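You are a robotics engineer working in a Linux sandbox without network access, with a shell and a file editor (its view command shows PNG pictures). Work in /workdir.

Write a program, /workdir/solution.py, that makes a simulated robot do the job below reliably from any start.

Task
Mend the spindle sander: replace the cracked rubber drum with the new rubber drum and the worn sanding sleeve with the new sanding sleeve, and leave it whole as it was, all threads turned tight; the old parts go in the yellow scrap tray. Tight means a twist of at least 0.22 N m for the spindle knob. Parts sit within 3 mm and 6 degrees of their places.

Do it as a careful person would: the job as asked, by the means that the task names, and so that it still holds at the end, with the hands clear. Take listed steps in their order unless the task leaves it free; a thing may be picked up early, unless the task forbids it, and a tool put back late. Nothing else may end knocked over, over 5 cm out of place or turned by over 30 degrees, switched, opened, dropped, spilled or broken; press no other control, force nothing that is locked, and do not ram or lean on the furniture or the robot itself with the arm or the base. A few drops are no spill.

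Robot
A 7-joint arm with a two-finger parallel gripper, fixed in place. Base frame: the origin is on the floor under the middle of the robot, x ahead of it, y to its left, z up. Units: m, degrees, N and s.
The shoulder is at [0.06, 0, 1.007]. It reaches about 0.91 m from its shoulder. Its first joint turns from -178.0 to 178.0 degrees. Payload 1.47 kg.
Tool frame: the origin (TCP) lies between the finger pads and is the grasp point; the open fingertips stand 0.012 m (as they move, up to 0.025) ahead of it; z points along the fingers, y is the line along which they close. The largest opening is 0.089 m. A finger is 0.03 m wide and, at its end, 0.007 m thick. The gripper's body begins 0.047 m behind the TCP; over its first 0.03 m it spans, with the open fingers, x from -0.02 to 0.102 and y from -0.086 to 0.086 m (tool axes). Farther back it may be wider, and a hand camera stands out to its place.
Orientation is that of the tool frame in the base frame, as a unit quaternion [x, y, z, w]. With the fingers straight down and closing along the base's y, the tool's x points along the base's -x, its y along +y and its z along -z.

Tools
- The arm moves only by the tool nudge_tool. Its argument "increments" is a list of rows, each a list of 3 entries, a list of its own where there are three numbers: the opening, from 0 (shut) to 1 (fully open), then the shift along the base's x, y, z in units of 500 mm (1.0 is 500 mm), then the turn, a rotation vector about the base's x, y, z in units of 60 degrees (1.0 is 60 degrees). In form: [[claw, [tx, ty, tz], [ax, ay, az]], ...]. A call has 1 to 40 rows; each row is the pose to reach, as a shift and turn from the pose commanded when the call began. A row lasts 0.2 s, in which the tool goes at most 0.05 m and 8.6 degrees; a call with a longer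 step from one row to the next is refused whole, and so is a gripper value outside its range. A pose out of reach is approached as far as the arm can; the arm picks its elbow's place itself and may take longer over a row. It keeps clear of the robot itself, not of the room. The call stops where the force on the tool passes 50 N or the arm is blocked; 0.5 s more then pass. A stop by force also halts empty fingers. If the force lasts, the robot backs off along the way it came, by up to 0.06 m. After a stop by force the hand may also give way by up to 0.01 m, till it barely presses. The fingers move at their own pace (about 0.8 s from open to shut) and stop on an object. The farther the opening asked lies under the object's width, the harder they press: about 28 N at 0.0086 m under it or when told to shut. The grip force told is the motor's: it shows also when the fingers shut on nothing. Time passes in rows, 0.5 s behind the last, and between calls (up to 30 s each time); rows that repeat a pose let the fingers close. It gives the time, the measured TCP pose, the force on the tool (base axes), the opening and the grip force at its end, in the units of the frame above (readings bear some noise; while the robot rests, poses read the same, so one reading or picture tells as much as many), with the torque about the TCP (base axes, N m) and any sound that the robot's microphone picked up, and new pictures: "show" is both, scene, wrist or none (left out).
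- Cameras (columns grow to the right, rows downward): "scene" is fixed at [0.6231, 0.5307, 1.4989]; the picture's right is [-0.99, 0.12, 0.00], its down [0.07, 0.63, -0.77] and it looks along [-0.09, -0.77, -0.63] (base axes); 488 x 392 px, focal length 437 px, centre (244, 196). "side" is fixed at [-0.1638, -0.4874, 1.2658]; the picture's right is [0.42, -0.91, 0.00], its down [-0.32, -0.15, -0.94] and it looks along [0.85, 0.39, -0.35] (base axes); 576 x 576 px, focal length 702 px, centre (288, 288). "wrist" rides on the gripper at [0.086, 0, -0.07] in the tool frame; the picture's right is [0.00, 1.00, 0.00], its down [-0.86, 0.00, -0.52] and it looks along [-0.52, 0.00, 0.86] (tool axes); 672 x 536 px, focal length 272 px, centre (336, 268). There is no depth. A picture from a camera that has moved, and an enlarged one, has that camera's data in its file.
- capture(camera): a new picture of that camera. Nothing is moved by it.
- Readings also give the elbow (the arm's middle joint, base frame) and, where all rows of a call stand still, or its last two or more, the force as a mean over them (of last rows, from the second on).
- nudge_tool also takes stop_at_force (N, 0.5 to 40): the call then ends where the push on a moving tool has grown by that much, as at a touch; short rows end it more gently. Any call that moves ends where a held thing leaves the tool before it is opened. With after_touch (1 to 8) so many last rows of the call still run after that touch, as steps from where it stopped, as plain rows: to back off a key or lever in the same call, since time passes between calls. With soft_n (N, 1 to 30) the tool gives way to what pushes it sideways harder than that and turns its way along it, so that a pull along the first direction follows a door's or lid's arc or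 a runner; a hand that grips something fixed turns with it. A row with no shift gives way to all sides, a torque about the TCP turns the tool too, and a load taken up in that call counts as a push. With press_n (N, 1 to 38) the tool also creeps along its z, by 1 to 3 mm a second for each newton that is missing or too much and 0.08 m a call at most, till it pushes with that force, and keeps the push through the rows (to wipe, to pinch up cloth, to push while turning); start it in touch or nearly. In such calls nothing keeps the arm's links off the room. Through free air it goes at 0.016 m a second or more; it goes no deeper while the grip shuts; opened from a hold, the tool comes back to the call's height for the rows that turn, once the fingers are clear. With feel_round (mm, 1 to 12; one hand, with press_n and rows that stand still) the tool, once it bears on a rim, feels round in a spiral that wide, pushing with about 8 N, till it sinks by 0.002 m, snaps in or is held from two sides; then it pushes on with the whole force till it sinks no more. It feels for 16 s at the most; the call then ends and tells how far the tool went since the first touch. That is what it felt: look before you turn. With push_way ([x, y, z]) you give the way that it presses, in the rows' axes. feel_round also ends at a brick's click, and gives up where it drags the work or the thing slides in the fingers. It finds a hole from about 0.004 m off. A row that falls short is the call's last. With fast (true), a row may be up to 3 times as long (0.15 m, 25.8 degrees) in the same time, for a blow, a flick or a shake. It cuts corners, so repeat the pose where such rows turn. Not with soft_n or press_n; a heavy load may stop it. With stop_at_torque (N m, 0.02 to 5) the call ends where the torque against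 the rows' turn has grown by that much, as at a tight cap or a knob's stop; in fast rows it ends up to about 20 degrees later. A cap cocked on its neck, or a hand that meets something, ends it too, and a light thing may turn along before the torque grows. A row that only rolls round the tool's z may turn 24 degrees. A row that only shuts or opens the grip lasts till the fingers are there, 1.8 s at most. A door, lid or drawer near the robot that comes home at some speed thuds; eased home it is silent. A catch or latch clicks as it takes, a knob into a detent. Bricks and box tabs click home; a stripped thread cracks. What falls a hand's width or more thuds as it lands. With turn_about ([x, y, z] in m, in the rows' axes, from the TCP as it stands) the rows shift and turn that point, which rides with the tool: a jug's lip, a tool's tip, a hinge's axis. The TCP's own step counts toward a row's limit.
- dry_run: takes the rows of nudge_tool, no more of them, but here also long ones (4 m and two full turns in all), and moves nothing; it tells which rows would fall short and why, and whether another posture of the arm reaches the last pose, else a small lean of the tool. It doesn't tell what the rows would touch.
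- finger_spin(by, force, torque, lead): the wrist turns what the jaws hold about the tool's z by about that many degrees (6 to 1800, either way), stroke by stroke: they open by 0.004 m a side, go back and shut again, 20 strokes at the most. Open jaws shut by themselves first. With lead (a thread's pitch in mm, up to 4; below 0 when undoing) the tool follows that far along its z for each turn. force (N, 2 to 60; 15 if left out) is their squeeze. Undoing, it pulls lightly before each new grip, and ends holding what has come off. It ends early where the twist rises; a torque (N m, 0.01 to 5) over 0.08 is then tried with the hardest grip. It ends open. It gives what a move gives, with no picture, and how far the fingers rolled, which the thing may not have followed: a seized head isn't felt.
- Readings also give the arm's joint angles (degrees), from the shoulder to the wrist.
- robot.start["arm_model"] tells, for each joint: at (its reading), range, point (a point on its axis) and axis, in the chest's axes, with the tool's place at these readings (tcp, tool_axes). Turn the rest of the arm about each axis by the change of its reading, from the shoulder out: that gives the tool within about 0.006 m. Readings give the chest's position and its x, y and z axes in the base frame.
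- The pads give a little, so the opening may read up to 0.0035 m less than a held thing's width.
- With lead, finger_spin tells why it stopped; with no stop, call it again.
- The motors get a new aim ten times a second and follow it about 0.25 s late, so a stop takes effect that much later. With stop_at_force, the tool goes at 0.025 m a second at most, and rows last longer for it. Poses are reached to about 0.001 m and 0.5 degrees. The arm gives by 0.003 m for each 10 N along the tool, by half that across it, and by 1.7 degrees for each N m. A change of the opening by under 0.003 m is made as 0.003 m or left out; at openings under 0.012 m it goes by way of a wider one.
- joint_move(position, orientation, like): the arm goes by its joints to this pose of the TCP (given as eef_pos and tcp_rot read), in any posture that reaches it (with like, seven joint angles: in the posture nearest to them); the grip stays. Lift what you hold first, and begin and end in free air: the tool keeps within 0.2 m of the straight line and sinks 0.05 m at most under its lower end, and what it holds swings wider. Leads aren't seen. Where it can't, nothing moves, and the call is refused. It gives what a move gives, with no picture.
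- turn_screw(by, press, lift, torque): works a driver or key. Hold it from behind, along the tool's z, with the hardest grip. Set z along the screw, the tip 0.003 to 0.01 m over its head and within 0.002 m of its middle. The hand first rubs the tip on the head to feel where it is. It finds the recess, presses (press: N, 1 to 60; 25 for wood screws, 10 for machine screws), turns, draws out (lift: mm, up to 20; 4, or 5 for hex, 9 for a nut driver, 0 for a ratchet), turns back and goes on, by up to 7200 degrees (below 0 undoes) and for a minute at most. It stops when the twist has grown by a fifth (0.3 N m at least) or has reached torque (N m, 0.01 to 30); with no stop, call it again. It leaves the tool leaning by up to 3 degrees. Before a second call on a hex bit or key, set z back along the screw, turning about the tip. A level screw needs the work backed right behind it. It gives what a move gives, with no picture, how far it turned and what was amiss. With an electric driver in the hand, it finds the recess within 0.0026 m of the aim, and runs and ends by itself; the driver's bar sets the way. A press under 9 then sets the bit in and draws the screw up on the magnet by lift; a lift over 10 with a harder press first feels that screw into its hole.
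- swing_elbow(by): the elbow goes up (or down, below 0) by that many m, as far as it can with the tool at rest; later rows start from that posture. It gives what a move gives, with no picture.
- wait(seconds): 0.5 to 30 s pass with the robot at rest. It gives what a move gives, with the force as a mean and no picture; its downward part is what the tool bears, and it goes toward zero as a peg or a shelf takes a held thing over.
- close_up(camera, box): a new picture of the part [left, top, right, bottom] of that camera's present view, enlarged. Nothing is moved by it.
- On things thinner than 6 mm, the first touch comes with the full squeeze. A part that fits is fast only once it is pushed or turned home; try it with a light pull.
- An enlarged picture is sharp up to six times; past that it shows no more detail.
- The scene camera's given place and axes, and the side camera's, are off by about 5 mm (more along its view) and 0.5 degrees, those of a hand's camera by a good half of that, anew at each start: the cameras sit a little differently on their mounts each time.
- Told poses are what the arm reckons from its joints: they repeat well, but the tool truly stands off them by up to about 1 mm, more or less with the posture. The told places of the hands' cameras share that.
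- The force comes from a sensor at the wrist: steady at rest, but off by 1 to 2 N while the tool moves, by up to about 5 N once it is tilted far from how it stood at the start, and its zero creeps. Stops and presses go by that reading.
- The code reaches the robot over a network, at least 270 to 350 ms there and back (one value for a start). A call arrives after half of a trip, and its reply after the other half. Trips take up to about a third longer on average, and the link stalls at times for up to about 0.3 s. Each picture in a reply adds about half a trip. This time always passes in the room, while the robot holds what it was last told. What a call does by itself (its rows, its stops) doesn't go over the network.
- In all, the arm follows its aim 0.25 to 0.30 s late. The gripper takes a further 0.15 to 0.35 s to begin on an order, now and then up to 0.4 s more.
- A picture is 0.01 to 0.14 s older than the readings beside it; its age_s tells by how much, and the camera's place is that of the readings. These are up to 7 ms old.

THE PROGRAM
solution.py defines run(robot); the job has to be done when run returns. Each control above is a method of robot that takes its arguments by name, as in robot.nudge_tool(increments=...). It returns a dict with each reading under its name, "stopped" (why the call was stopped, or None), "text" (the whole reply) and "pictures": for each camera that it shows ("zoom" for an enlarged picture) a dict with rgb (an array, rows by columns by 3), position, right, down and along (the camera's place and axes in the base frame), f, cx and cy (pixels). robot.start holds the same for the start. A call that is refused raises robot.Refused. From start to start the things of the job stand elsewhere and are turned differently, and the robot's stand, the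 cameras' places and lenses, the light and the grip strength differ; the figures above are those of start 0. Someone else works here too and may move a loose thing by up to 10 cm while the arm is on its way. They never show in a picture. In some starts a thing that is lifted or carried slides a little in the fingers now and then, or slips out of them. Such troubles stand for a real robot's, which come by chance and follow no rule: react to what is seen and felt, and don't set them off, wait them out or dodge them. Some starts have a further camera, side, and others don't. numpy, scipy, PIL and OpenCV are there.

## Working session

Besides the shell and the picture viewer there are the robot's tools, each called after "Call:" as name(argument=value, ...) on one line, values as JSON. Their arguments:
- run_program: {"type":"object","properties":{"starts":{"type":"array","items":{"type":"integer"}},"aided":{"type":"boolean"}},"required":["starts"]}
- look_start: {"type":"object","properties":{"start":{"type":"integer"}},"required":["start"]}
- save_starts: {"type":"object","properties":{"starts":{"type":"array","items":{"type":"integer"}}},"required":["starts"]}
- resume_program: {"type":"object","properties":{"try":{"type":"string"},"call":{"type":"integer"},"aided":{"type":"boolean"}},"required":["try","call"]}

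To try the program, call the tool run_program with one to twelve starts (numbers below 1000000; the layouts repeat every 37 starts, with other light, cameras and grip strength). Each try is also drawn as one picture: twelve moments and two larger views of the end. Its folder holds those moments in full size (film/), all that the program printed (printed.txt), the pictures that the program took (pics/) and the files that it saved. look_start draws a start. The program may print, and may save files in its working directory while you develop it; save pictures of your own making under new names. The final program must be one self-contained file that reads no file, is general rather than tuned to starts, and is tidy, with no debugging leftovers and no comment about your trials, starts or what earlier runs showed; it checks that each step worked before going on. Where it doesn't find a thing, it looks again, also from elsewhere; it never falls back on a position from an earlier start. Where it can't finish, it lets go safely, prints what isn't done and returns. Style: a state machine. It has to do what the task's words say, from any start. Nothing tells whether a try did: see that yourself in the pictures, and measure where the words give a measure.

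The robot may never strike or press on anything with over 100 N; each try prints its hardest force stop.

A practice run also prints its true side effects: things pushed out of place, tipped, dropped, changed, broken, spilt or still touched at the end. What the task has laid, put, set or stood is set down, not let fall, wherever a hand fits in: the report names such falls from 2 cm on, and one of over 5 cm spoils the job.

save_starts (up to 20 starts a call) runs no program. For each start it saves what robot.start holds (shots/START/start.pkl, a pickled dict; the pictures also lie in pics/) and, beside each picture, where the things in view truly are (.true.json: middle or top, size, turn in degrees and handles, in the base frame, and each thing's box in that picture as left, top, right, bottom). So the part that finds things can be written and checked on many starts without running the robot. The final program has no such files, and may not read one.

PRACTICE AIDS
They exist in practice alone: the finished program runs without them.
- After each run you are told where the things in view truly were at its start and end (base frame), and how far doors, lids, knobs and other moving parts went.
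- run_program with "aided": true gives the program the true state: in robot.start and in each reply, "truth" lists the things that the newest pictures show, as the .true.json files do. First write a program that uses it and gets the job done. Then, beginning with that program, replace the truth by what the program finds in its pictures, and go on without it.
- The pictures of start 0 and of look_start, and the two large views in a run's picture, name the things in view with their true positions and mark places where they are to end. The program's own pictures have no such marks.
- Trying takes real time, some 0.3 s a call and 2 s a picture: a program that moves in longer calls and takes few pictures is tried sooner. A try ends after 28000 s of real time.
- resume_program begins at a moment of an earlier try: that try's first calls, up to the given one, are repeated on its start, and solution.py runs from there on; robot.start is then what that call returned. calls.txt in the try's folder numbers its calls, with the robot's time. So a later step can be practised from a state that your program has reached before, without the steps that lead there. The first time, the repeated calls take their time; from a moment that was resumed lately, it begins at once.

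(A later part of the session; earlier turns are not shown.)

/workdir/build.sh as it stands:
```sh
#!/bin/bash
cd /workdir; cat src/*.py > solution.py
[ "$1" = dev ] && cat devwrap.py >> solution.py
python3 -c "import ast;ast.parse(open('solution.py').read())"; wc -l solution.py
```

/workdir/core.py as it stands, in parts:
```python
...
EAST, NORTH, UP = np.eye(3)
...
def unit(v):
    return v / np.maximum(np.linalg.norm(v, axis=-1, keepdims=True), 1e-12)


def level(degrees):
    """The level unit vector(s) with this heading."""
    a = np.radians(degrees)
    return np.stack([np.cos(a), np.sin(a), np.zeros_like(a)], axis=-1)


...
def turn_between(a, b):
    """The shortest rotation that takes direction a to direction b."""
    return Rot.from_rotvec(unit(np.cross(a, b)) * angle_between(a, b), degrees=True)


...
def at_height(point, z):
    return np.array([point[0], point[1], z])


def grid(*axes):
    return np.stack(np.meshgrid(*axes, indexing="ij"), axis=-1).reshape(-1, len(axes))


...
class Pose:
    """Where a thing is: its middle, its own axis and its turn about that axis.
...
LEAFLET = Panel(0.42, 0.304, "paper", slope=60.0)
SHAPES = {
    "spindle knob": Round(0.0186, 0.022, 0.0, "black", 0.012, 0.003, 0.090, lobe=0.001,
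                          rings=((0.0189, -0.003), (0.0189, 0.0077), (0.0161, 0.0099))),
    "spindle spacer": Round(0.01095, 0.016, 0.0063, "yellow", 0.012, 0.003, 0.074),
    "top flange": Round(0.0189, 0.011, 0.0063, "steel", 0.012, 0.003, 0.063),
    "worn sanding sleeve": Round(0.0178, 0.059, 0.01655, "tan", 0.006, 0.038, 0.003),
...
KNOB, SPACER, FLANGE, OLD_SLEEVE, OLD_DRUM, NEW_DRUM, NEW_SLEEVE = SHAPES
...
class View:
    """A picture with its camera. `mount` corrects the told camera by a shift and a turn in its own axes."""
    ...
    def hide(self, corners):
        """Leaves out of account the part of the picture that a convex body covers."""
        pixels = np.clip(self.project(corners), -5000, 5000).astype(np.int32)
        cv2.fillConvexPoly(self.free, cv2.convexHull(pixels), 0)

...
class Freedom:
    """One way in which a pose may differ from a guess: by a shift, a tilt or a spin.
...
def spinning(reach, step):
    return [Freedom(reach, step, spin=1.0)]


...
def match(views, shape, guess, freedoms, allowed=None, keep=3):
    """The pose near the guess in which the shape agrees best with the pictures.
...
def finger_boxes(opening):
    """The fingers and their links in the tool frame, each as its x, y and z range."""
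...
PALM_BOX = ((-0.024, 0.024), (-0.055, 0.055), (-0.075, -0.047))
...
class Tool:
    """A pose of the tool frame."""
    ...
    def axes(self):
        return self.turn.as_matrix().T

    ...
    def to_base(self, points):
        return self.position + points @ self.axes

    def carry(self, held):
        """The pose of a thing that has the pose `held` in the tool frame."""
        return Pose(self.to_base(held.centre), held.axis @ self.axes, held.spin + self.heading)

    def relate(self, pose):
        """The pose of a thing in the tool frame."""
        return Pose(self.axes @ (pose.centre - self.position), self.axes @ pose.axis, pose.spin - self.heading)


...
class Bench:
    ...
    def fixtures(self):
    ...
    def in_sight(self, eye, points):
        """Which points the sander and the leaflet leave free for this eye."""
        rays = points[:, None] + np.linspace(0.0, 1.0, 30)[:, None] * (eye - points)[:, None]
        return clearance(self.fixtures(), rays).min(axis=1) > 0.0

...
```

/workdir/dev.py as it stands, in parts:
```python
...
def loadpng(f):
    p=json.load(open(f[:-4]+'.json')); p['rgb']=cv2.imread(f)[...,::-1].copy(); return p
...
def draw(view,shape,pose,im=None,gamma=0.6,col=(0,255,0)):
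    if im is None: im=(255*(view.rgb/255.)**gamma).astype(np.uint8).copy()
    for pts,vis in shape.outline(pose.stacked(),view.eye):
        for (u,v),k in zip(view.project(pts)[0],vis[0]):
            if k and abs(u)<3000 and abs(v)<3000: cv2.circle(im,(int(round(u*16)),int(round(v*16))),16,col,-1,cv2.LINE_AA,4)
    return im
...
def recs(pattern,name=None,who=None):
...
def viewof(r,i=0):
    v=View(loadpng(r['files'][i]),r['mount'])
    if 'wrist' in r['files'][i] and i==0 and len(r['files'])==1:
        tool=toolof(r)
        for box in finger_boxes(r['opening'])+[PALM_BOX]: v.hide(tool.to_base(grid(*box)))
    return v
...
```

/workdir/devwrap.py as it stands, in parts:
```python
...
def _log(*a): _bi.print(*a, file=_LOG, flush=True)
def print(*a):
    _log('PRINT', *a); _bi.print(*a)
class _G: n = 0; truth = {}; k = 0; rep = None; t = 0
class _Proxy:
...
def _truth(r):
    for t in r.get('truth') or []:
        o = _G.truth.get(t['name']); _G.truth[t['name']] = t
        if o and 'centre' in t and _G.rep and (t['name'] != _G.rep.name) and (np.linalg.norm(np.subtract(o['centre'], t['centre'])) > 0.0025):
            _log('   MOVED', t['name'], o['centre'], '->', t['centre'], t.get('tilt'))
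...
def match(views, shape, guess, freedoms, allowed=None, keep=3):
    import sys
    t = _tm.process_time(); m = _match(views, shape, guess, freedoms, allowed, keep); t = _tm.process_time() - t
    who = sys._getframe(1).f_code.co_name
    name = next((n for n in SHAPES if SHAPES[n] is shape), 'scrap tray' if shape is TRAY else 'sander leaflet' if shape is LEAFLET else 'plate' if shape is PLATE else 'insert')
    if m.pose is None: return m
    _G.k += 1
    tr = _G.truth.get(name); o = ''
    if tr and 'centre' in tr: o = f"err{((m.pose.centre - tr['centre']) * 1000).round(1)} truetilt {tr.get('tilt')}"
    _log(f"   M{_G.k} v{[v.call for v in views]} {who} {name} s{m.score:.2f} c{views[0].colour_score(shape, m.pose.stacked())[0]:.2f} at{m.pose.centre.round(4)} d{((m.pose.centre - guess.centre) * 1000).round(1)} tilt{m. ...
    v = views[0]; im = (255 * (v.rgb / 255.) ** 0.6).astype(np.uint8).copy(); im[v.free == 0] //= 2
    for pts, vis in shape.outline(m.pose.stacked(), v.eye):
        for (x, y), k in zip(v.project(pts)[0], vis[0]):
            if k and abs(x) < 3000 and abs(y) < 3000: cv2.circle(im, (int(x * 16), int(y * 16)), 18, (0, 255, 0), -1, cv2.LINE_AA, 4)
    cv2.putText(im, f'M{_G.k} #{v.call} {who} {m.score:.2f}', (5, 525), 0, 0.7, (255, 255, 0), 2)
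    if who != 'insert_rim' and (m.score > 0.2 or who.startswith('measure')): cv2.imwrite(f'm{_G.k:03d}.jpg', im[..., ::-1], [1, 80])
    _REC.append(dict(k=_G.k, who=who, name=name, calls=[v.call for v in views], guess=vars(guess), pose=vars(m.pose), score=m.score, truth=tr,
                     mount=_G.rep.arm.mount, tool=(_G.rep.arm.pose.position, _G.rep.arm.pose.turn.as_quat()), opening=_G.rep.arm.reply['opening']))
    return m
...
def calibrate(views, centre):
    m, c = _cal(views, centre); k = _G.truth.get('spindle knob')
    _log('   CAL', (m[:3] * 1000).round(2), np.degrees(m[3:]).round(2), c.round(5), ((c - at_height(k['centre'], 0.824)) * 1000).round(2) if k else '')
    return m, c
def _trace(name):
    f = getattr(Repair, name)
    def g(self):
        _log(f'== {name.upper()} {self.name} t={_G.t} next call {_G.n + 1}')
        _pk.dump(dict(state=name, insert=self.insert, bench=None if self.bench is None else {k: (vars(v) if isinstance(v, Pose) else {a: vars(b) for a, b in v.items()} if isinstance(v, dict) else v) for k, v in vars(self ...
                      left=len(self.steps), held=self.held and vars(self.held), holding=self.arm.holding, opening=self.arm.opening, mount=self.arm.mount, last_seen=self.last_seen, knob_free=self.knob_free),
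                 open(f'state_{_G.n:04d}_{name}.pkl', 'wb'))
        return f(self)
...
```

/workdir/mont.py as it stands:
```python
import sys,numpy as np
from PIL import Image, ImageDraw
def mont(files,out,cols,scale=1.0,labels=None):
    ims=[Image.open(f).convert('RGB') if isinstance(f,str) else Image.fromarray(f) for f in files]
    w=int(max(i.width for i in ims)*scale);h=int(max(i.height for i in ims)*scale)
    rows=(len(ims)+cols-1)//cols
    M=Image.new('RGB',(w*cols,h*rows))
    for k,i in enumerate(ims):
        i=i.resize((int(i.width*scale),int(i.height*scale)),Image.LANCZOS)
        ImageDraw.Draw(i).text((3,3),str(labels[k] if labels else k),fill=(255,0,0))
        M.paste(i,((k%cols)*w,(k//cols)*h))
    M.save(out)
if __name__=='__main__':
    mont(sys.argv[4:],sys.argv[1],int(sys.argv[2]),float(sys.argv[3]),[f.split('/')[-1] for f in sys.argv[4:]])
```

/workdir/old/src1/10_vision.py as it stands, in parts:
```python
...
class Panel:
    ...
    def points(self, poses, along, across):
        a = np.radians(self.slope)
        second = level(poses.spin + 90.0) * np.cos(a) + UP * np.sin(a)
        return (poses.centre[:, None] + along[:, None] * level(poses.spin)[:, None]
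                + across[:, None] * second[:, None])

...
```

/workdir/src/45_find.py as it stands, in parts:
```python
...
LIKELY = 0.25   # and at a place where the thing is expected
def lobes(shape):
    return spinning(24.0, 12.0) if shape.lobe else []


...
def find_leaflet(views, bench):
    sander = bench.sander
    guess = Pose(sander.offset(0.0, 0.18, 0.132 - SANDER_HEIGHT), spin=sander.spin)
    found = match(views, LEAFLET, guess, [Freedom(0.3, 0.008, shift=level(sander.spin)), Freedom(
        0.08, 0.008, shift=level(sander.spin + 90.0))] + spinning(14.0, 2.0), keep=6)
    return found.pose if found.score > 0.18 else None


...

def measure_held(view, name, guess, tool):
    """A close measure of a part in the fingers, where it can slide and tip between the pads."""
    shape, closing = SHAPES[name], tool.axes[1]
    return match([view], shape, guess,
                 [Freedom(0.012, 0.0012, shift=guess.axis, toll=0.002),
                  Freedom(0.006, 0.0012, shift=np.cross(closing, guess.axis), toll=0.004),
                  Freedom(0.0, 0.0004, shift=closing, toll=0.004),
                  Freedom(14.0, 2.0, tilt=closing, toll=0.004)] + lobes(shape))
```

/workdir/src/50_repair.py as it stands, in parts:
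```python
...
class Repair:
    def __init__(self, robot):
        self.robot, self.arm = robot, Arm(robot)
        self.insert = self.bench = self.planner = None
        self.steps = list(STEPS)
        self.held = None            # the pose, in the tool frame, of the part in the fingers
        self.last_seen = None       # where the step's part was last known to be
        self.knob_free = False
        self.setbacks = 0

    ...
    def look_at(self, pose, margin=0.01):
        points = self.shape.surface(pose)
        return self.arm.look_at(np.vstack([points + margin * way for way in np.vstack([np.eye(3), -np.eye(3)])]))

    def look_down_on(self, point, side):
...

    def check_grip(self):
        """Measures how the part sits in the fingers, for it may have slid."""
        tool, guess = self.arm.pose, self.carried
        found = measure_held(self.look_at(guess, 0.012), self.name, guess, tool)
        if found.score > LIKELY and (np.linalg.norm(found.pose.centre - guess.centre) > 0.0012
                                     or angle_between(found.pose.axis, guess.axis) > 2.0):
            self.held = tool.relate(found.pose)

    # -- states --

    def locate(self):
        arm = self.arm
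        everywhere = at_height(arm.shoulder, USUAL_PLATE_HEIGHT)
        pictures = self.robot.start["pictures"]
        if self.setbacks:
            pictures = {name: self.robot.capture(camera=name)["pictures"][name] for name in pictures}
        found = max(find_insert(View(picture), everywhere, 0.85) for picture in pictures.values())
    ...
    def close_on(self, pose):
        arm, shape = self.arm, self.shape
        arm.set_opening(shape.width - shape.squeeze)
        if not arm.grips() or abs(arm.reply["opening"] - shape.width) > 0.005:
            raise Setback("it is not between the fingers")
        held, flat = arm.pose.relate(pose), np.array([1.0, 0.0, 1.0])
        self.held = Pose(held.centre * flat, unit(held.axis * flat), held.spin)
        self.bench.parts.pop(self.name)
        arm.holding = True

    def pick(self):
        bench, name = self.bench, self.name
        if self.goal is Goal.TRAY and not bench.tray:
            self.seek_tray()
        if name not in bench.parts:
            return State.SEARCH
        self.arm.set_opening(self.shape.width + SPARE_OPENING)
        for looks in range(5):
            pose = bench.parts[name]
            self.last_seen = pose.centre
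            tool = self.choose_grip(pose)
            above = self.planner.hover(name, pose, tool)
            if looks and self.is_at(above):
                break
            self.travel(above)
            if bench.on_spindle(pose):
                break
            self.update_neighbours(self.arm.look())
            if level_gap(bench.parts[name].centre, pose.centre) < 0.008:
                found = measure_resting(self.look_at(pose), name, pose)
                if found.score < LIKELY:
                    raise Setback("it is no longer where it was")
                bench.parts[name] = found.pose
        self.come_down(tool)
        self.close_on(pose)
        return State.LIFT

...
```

```bash
cd /workdir && grep -v "MOVED\|find_part\|insert_rim\|find_tray" runs/015_start20/log.txt > /tmp/l.txt; grep CAL /tmp/l.txt; awk '/M79 /,/M91 /' /tmp/l.txt | cut -c1-230 | sed 's/ j\[.*\]//' | head -75
```

```text
   CAL [ 0.3  -0.58 -2.62] [-0.2   0.13  0.14] [ 0.59147 -0.36415  0.82378] [ 1.47 -0.15 -0.22]
   M79 v[247] measure_held top flange s0.41 c0.65 at[ 0.5836 -0.447   0.8418] d[-0.  -2.5 -1.4] tilt1.4 dt1.4 spin0 err[ 0.6 -1.  -2.2] truetilt 0 0.2s
== PLACE top flange t=587.0 next call 248
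#248 589.4 nudge_ 3  p[0.5745, -0.4366, 0.97] h50 l0.4 F[-0.8, 0.3, 0.2] Tz0.0 op0.0372 g27.6
#249 590.9 nudge_ 3  p[0.5909, -0.3614, 0.9691] h56 l1.5 F[-0.7, 0.1, -0.6] Tz0.0 op0.0372 g27.3
#250 close_up
   M80 v[250] measure_held top flange s0.57 c1.00 at[ 0.5911 -0.3636  0.9459] d[ 0.1  0.6 -0.1] tilt0.1 dt0.1 spin6 err[ 1.1 -0.6 -2.1] truetilt 1 0.2s
#251 592.7 nudge_ 1  p[0.5913, -0.3614, 0.9694] h56 l1.4 F[-0.7, 0.0, -0.3] Tz-0.01 op0.0372 g27.5
#252 597.8 nudge_ 20 {'stop_at_force': 4.0} p[0.591, -0.362, 0.9142] h56 l1.4 F[-0.7, -1.0, 0.6] Tz0.01 op0.0372 g27.3 STOP stopped in row 20: the force on the tool changed by as much as was asked; t
#253 599.3 nudge_ 1  p[0.5913, -0.361, 0.9143] h56 l1.4 F[-0.7, 0.2, 0.0] Tz0.0 op0.056 g0.1
== VERIFY top flange t=599.3 next call 254
#254 601.0 nudge_ 4  p[0.5915, -0.3611, 0.9637] h56 l1.4 F[-0.6, 0.3, -0.5] Tz0.01 op0.056 g0.2
#255 close_up
   M81 v[255] measure_on_spindle top flange s0.42 c1.00 at[ 0.5912 -0.3645  0.8898] d[-0.3 -0.4 -8.5] tilt0.0 dt0.0 spin0 err[ 1.2 -0.5 -2.2] truetilt 0 0.1s
== PICK top flange t=601.0 next call 256
#256 602.7 nudge_ 1  p[0.5913, -0.3613, 0.9637] h56 l1.4 F[-0.7, 0.1, -0.1] Tz0.01 op0.056 g0.1
#257 604.0 nudge_ 1  p[0.5916, -0.3647, 0.9638] h56 l0.3 F[-0.7, 0.2, 0.0] Tz0.01 op0.056 g0.0
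#258 605.0 nudge_ 1  p[0.5916, -0.365, 0.9638] h56 l0.3 F[-0.6, 0.3, -0.3] Tz0.0 op0.056 g0.0
#259 606.1 nudge_ 1  p[0.5916, -0.3649, 0.9638] h56 l0.2 F[-0.7, 0.3, -0.2] Tz0.0 op0.056 g0.1
#260 607.2 nudge_ 1  p[0.5916, -0.365, 0.9638] h56 l0.2 F[-0.7, 0.4, -0.2] Tz0.0 op0.056 g0.0
#261 608.2 nudge_ 1  p[0.5908, -0.3637, 0.9637] h56 l0.2 F[-0.6, 0.2, 0.0] Tz0.0 op0.056 g0.1
#262 611.4 nudge_ 11 {'stop_at_force': 6.0} p[0.5908, -0.3643, 0.9118] h56 l0.5 F[-0.7, 0.1, 0.0] Tz0.01 op0.056 g0.0
#263 612.6 nudge_ 1  p[0.5908, -0.3642, 0.9121] h56 l0.5 F[-0.7, 0.1, -0.1] Tz0.01 op0.056 g0.1
#264 613.7 nudge_ 1  p[0.592, -0.3646, 0.912] h56 l0.2 F[-0.6, 0.3, -0.1] Tz0.01 op0.056 g0.0
#265 614.8 nudge_ 1  p[0.5919, -0.3646, 0.9119] h56 l0.3 F[-0.7, 0.3, -0.2] Tz0.01 op0.056 g0.1
#266 615.9 nudge_ 1  p[0.5906, -0.3644, 0.912] h56 l0.3 F[-0.6, 0.2, -0.2] Tz0.0 op0.056 g0.1
#267 617.6 nudge_ 1  p[0.5906, -0.3643, 0.9119] h56 l0.3 F[-1.1, 0.3, -0.2] Tz0.01 op0.0372 g27.8
== LIFT top flange t=617.6 next call 268
#268 620.8 nudge_ 12 {'stop_at_force': 30.0} p[0.5906, -0.3644, 0.9681] h56 l0.3 F[-0.8, 0.3, -0.8] Tz-0.01 op0.0372 g28.1
#269 close_up
   M82 v[269] measure_held top flange s0.49 c0.81 at[ 0.5916 -0.3657  0.9469] d[ 0.9 -1.4  0.9] tilt1.5 dt1.5 spin0 err[ 0.6 -0.7 -2.1] truetilt 0 0.2s
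== PLACE top flange t=620.8 next call 270
#270 622.7 nudge_ 1  p[0.5905, -0.3625, 0.9686] h56 l1.6 F[-0.8, 0.2, -0.5] Tz0.0 op0.0372 g27.6
#271 close_up
   M83 v[271] measure_held top flange s0.58 c0.94 at[ 0.5914 -0.3641  0.9474] d[ 0.1  0.2 -0. ] tilt0.1 dt0.1 spin-0 err[ 0.4 -1.1 -1.6] truetilt 1 0.2s
#272 624.5 nudge_ 1  p[0.5907, -0.3627, 0.9673] h56 l1.6 F[-0.6, 0.1, -0.3] Tz0.0 op0.0372 g27.6
#273 629.6 nudge_ 20 {'stop_at_force': 4.0} p[0.5908, -0.3633, 0.9119] h56 l1.5 F[-1.0, -1.0, 0.7] Tz0.02 op0.0368 g27.6 STOP stopped in row 20: the force on the tool changed by as much as was asked;
#274 631.3 nudge_ 1  p[0.5907, -0.3623, 0.9118] h56 l1.5 F[-0.6, 0.3, -0.3] Tz0.0 op0.056 g0.0
== VERIFY top flange t=631.3 next call 275
#275 633.0 nudge_ 4  p[0.5909, -0.3624, 0.9632] h56 l1.6 F[-0.5, 0.2, -0.5] Tz0.0 op0.056 g0.0
#276 close_up
   M84 v[276] measure_on_spindle top flange s0.43 c1.00 at[ 0.5915 -0.3644  0.8898] d[-0.  -0.3 -8.5] tilt0.0 dt0.0 spin0 err[ 1.5 -0.4 -2.2] truetilt 0 0.1s
== PICK top flange t=633.0 next call 277
#277 634.6 nudge_ 1  p[0.5907, -0.3625, 0.9631] h56 l1.5 F[-0.6, 0.3, -0.2] Tz0.0 op0.056 g0.0
#278 635.9 nudge_ 1  p[0.5913, -0.3644, 0.9633] h56 l0.2 F[-0.6, 0.3, 0.0] Tz0.0 op0.056 g0.0
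#279 636.9 nudge_ 1  p[0.5914, -0.3644, 0.9634] h56 l0.2 F[-0.8, 0.2, -0.1] Tz0.0 op0.056 g0.0
#280 640.0 nudge_ 11 {'stop_at_force': 6.0} p[0.5915, -0.3643, 0.9112] h56 l0.2 F[-0.5, 0.3, 0.0] Tz0.0 op0.056 g0.1
#281 641.1 nudge_ 1  p[0.5916, -0.3643, 0.9117] h56 l0.2 F[-0.6, 0.4, 0.0] Tz0.0 op0.056 g0.1
#282 642.8 nudge_ 1  p[0.5913, -0.3639, 0.9115] h56 l0.1 F[-2.2, 1.8, 0.1] Tz0.0 op0.0368 g27.4
== LIFT top flange t=642.8 next call 283
#283 646.2 nudge_ 12 {'stop_at_force': 30.0} p[0.5915, -0.3637, 0.9684] h56 l0.2 F[-0.6, 0.2, -0.6] Tz-0.01 op0.0364 g26.8
#284 close_up
   M85 v[284] measure_held top flange s0.54 c0.94 at[ 0.5919 -0.3663  0.9471] d[ 0.6 -2.3  0.4] tilt0.9 dt1.0 spin0 err[ 0.9 -1.3 -1.9] truetilt 0 0.2s
== PLACE top flange t=646.2 next call 285
#285 648.0 nudge_ 1  p[0.5917, -0.3614, 0.968] h56 l1.1 F[-0.7, 0.2, -0.1] Tz0.0 op0.0364 g26.7
#286 close_up
   M86 v[286] measure_held top flange s0.55 c0.94 at[ 0.5916 -0.3639  0.947 ] d[-0.4  0.4  0.3] tilt0.2 dt0.1 spin0 err[ 0.6 -0.9 -2. ] truetilt 1 0.2s
#287 649.8 nudge_ 1  p[0.5915, -0.3614, 0.9681] h56 l1.2 F[-0.5, 0.2, -0.3] Tz0.0 op0.0364 g26.4
#288 650.9 nudge_ 1  p[0.5915, -0.3614, 0.9681] h56 l1.2 F[-0.6, 0.1, -0.4] Tz-0.01 op0.0364 g26.9
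#289 651.9 nudge_ 1  p[0.5916, -0.3616, 0.967] h56 l1.2 F[-0.6, 0.4, -0.4] Tz0.0 op0.0364 g26.4
#290 653.0 nudge_ 1  p[0.5915, -0.3613, 0.9679] h56 l1.2 F[-0.6, 0.2, -0.4] Tz0.0 op0.0364 g26.3
#291 658.2 nudge_ 20 {'stop_at_force': 4.0} p[0.5909, -0.3623, 0.9118] h56 l1.2 F[-0.1, -3.0, 0.6] Tz0.01 op0.0364 g26.7 STOP stopped in row 20: the force on the tool changed by as much as was asked;
#292 659.8 nudge_ 1  p[0.5911, -0.3613, 0.9119] h56 l0.8 F[-0.3, 0.1, -0.1] Tz0.0 op0.0556 g0.1
== VERIFY top flange t=659.8 next call 293
#293 661.5 nudge_ 4  p[0.5917, -0.3612, 0.9638] h56 l0.8 F[-0.5, 0.4, -0.1] Tz0.01 op0.0556 g0.1
#294 close_up
   M87 v[294] measure_on_spindle top flange s0.44 c1.00 at[ 0.5908 -0.3646  0.8899] d[-0.7 -0.4 -8.4] tilt0.0 dt0.0 spin0 err[ 0.8 -0.6 -2.1] truetilt 0 0.1s
== PICK top flange t=661.5 next call 295
#295 663.3 nudge_ 1  p[0.5914, -0.3613, 0.9634] h55 l0.8 F[-0.6, 0.3, 0.0] Tz0.0 op0.0556 g0.0
#296 664.5 nudge_ 1  p[0.5908, -0.3639, 0.963] h56 l0.3 F[-0.6, 0.4, 0.2] Tz0.0 op0.0556 g0.0
#297 665.6 nudge_ 1  p[0.5904, -0.3643, 0.963] h56 l0.3 F[-0.7, 0.3, -0.1] Tz-0.01 op0.0556 g0.1
#298 668.7 nudge_ 11 {'stop_at_force': 6.0} p[0.5908, -0.3646, 0.9115] h56 l0.3 F[-0.6, 0.2, 0.2] Tz0.0 op0.0556 g0.1
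#299 669.9 nudge_ 1  p[0.5909, -0.3646, 0.912] h56 l0.3 F[-0.5, 0.2, 0.0] Tz0.01 op0.0556 g0.0
#300 671.6 nudge_ 1  p[0.5908, -0.3642, 0.9117] h56 l0.3 F[-1.2, 1.5, -0.2] Tz0.02 op0.0364 g28.0
== LIFT top flange t=671.6 next call 301
#301 674.9 nudge_ 12 {'stop_at_force': 30.0} p[0.5908, -0.3644, 0.968] h56 l0.3 F[-0.4, 0.1, -0.6] Tz0.01 op0.0364 g27.8
```

```bash
cd /workdir && cat > t_fit2.py <<'EOF'
from dev import *
ims=[]
for name in (NEW_DRUM,NEW_SLEEVE,OLD_DRUM):
    rs=list(recs('runs/015_*',name,('measure_held',)))
    seen=set()
    for r in rs:
        if r['dir'] in seen or r['dir'].endswith(('start1','start34')): continue
        seen.add(r['dir']); v=viewof(r); p=Pose(**r['guess']); im=draw(v,SHAPES[name],p,gamma=0.5); ims.append(im); print(name,r['opening'],r['truth'])
mont(ims,'v/a.png',3,0.8)
EOF
python3 t_fit2.py
```

```text
new rubber drum 0.0301 {'name': 'new rubber drum', 'centre': [0.43, -0.288, 0.784], 'size': [0.032, 0.032, 0.06], 'yaw': -67.0, 'tilt': 0, 'foot_top_z': [0.754, 0.814]}
new rubber drum 0.03 {'name': 'new rubber drum', 'centre': [0.436, -0.459, 0.784], 'size': [0.032, 0.032, 0.06], 'yaw': 67.0, 'tilt': 1, 'foot_top_z': [0.754, 0.814]}
new sanding sleeve 0.0347 {'name': 'new sanding sleeve', 'centre': [0.488, -0.411, 0.784], 'size': [0.036, 0.036, 0.059], 'yaw': -142.0, 'tilt': 0, 'foot_top_z': [0.754, 0.813]}
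new sanding sleeve 0.0348 {'name': 'new sanding sleeve', 'centre': [0.625, -0.602, 0.784], 'size': [0.036, 0.036, 0.059], 'yaw': -23.0, 'tilt': 0, 'foot_top_z': [0.754, 0.813]}
cracked rubber drum 0.0311 {'name': 'cracked rubber drum', 'centre': [0.59, -0.223, 0.971], 'size': [0.032, 0.032, 0.06], 'yaw': -135.0, 'tilt': 0, 'foot_top_z': [0.941, 1.001]}
cracked rubber drum 0.0308 {'name': 'cracked rubber drum', 'centre': [0.591, -0.365, 0.971], 'size': [0.032, 0.032, 0.06], 'yaw': -137.0, 'tilt': 0, 'foot_top_z': [0.941, 1.001]}
```

View /workdir/v/a.png

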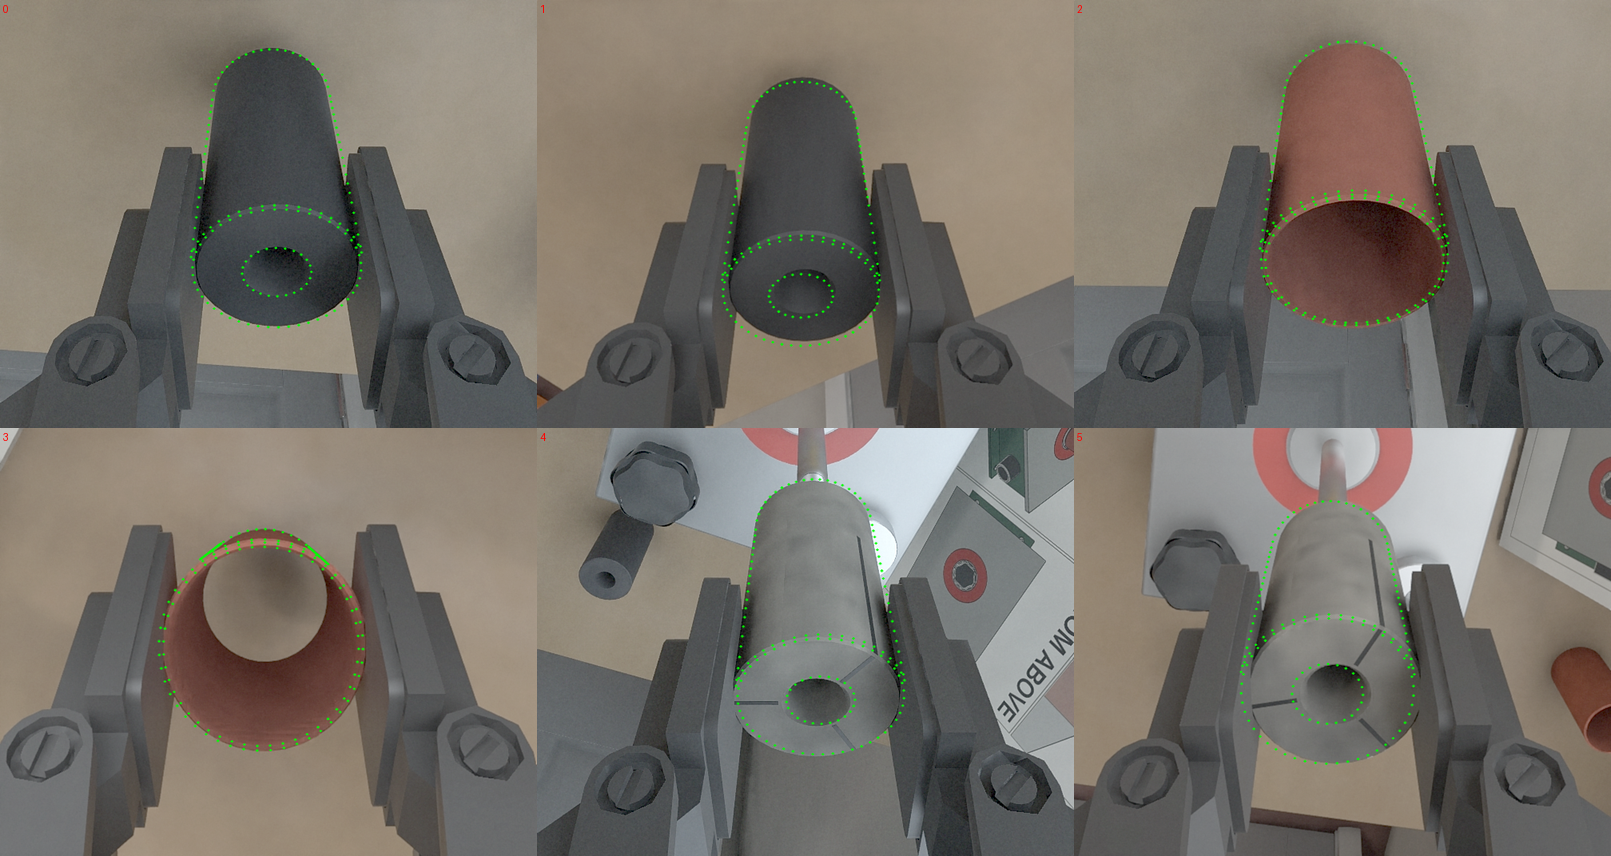

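```bash
cd /workdir && cat > t_leaf.py <<'EOF'
from dev import *
import sys
ims=[]
for r in recs(sys.argv[1],'sander leaflet'):
    views=[viewof(r,i) for i in range(3)]
    for v in views:
        # hand mask from the start pose geometry
        tool=Tool(np.zeros(3),Rot.identity())
        cam=np.column_stack([[0,1,0],[-0.857,0,-0.515],[-0.515,0,0.857]]); R=v.told_axes@cam.T; tool=Tool(v.told_eye-R@np.array([0.086,0,-0.07]),Rot.from_matrix(R))
        for box in finger_boxes(0.089)+[PALM_BOX]: v.hide(tool.to_base(grid(*box)))
    g=Pose(**r['guess']); fr=[Freedom(0.3, 0.008, shift=level(g.spin)), Freedom(0.08, 0.008, shift=level(g.spin + 90.0))] + spinning(14.0, 2.0)
    m=match(views,LEAFLET,g,fr,keep=6)
    print(r['dir'],f'{m.score:.2f}',((m.pose.centre-r['truth']['centre'])*1000).round(),round(m.pose.spin),r['truth']['yaw'])
    ims+=[draw(v,LEAFLET,m.pose) for v in views]
    for f in sorted(glob.glob(r['dir']+'/pics/000_s*.png')):
        v=View(loadpng(f)); m=match([v],LEAFLET,g,fr,keep=6)
        print('    ',f[-9:],f'{m.score:.2f}',((m.pose.centre-r['truth']['centre'])*1000).round(),round(m.pose.spin))
mont(ims[:12],'v/a.png',3,0.6)
EOF
python3 t_leaf.py 'runs/015_*'
```

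```text
runs/015_start0 0.34 [-17.  14.  -0.] -131 -132.0
     scene.png 0.47 [-14.  13.  -0.] -133
     _side.png 0.44 [15. 26. -0.] -131
runs/015_start1 0.33 [-15.  13.  -1.] -135 -134.0
     scene.png 0.48 [-23.  18.  -1.] -135
     _side.png 0.57 [-31.  -9.  -1.] -134
runs/015_start20 0.39 [-13.  13.  -1.] -133 -133.0
     scene.png 0.57 [-23.  19.  -1.] -134
     _side.png 0.57 [-13.   0.  -1.] -134
runs/015_start34 0.40 [-17. -10.  -1.] -43 -43.0
     scene.png 0.45 [ -6. -19.  -1.] -44
     _side.png 0.32 [-17.  84.  -1.] -38
```

View /workdir/v/a.png

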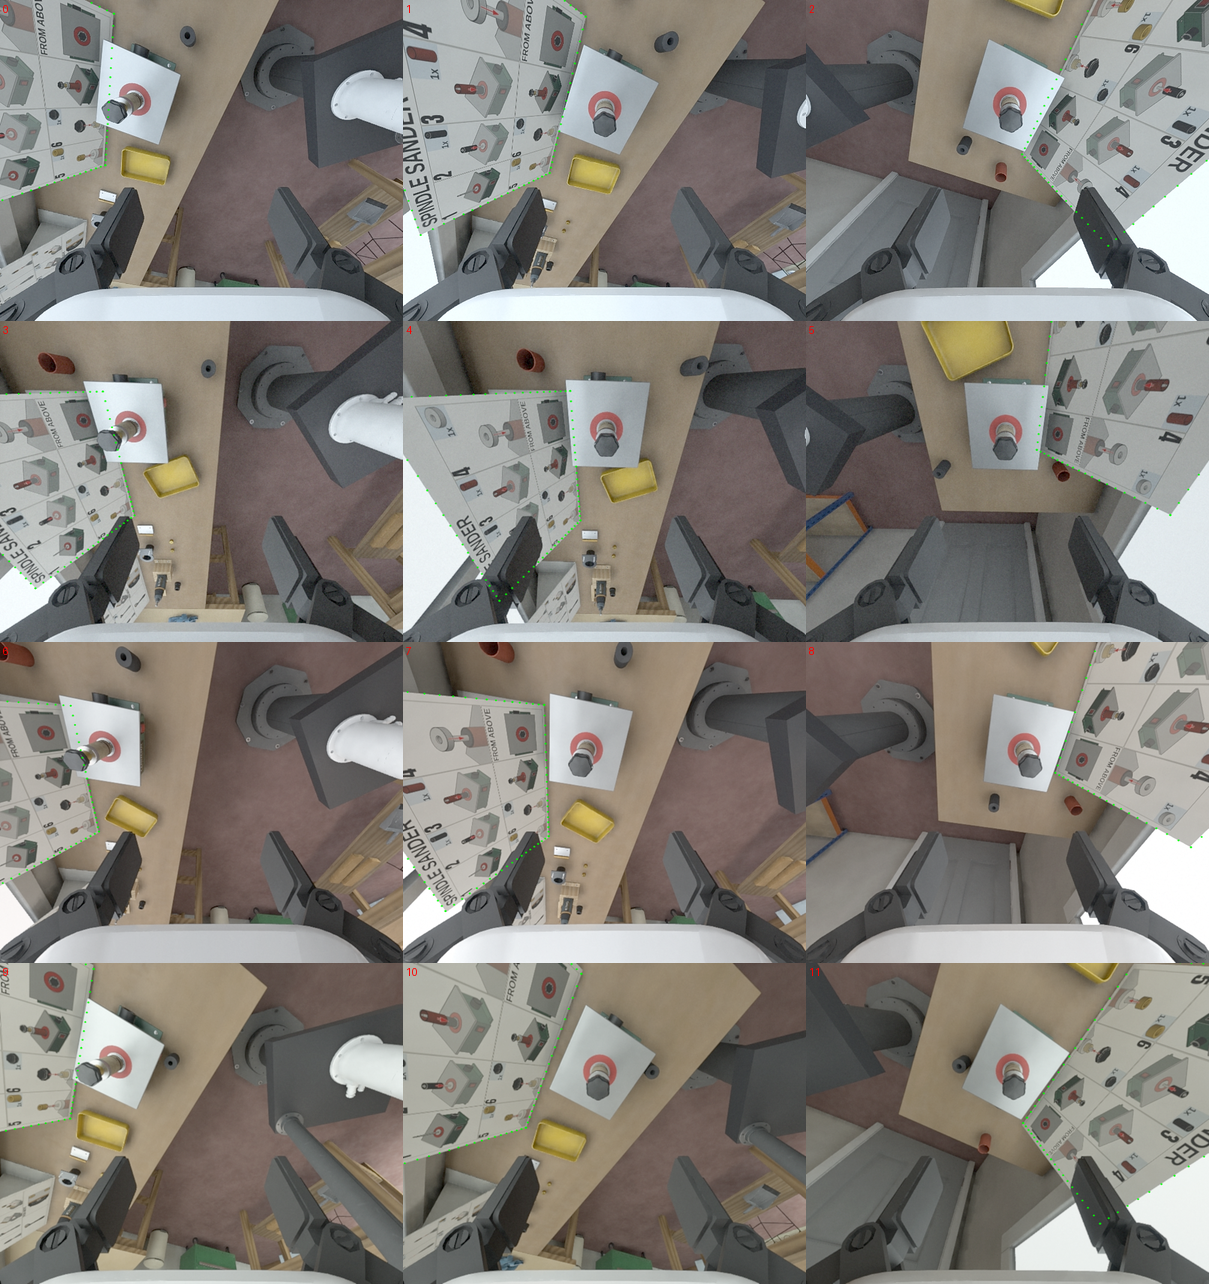

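```bash
cd /workdir && python3 - <<'EOF'
p='src/50_repair.py'; s=open(p).read()
old=s[s.index('    def check_grip(self):'):s.index('    # -- states --')]
new='''    def check_grip(self):
        """Sees whether the part has slid in the fingers since the last look, and by how much.

        A squeezed part is measured a little amiss, so only the change between looks is trusted."""
        tool = self.arm.pose
        before = tool.carry(self.seen)
        view = self.look_at(before, 0.012)
        found = measure_held(view, self.name, before, tool)
        if found.score > max(LIKELY, 1.4 * unchanged_score(view, self.name, before)):
            seen = tool.relate(found.pose)
            self.held = Pose(self.held.centre + seen.centre - self.seen.centre,
                             turn_between(self.seen.axis, seen.axis).apply(self.held.axis), seen.spin)
            self.seen = seen
            print(f"The {self.name} has slid in the fingers.")

'''
s=s.replace(old,new)
old=s[s.index('        held, flat = arm.pose.relate(pose)'):s.index('    def pick(self):')]
new='''        held, flat = arm.pose.relate(pose), np.array([1.0, 0.0, 1.0])
        self.held = self.seen = Pose(held.centre * flat, unit(held.axis * flat), held.spin)
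        self.bench.parts.pop(self.name)
        arm.holding = True
        found = measure_held(self.look_at(self.carried, 0.012), self.name, self.carried, arm.pose, share=0.4)
        if found.score > LIKELY:
            self.seen = arm.pose.relate(found.pose)
            self.held.centre[1] = self.seen.centre[1]

'''
s=s.replace(old,new)
s=s.replace('''        self.held = None            # the pose, in the tool frame, of the part in the fingers
''','''        self.held = None            # the pose, in the tool frame, of the part in the fingers
        self.seen = None            # and how the camera last made it out there
''')
s=s.replace('''        return self.arm.look_at(np.vstack([points + margin * way for way in np.vstack([np.eye(3), -np.eye(3)])]))
''','''        view = self.arm.look_at(np.vstack([points + margin * way for way in np.vstack([np.eye(3), -np.eye(3)])]))
        plate = self.bench.fixtures()[1]
        if points[:, 2].min() < self.bench.sander.centre[2] - 0.01 and not self.bench.in_sight(view.eye, points + 0.002 * UP).all():
            view.hide(plate.centre + grid(*[(-half, half) for half in plate.half]) @ plate.axes)
        return view
''')
open(p,'w').write(s)
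p='src/45_find.py'; s=open(p).read()
old=s[s.index('def measure_held'):]
new='''def measure_held(view, name, guess, tool, share=1.0):
    """A close measure of a part in the fingers, where it can slide and tip between the pads."""
    shape, closing = SHAPES[name], tool.axes[1]
    return match([view], shape, guess,
                 [Freedom(0.012 * share, 0.0012, shift=guess.axis, toll=0.002),
                  Freedom(0.006 * share, 0.0012, shift=np.cross(closing, guess.axis), toll=0.004),
                  Freedom(0.0, 0.0008, shift=closing, toll=0.004),
                  Freedom(14.0 * share, 2.0, tilt=closing, toll=0.004)] + lobes(shape))


def unchanged_score(view, name, pose):
    """How well the picture shows the part within a hair of this pose."""
    return match([view], SHAPES[name], pose, [Freedom(0.0, 0.0002, shift=way, toll=0.01) for way in np.eye(3)], keep=1).score
'''
s=s.replace(old,new)
s=s.replace("found.score > 0.18 else None","found.score > LIKELY else None")
open(p,'w').write(s)

p='devwrap.py'; s=open(p).read()
s=s.replace("if o and 'centre' in t and _G.rep and (t['name'] != _G.rep.name)","if o and (t['name'] in SHAPES or t['name'] in ('scrap tray', 'sander leaflet')) and 'centre' in t and _G.rep and (t['name'] != _G.rep.name or not _G.rep.arm.holding and _G.state in ('pick', 'search'))")
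s=s.replace("class _G: n = 0;","class _G: state = ''; n = 0;")
s=s.replace("""        _log(f'== {name.upper()}""","""        _G.state = name
        _log(f'== {name.upper()}""")
s=s.replace("""    _log(f"   M{_G.k}""","""    if who == 'measure_held' and tr:
        a = _G.rep.arm.pose; o += f" TRUEHELD{(a.axes @ (np.array(tr['centre']) + _G.off - a.position) * 1000).round(1)} held{(_G.rep.held.centre * 1000).round(1)} meas{(a.relate(m.pose).centre * 1000).round(1)}"
    _log(f"   M{_G.k}""")
s=s.replace("""    return m, c
""","""    if k: _G.off = c - at_height(k['centre'], 0.824)
    return m, c
""")
s=s.replace("class _G: state = '';","class _G: off = np.zeros(3); state = '';")
s=s.replace("if who != 'insert_rim' and","if who not in ('insert_rim', 'unchanged_score') and")
s=s.replace("held=self.held and vars(self.held),","held=self.held and vars(self.held), seen=self.seen and vars(self.seen),")
open(p,'w').write(s)
EOF
./build.sh dev
```

```text
1545 solution.py
```

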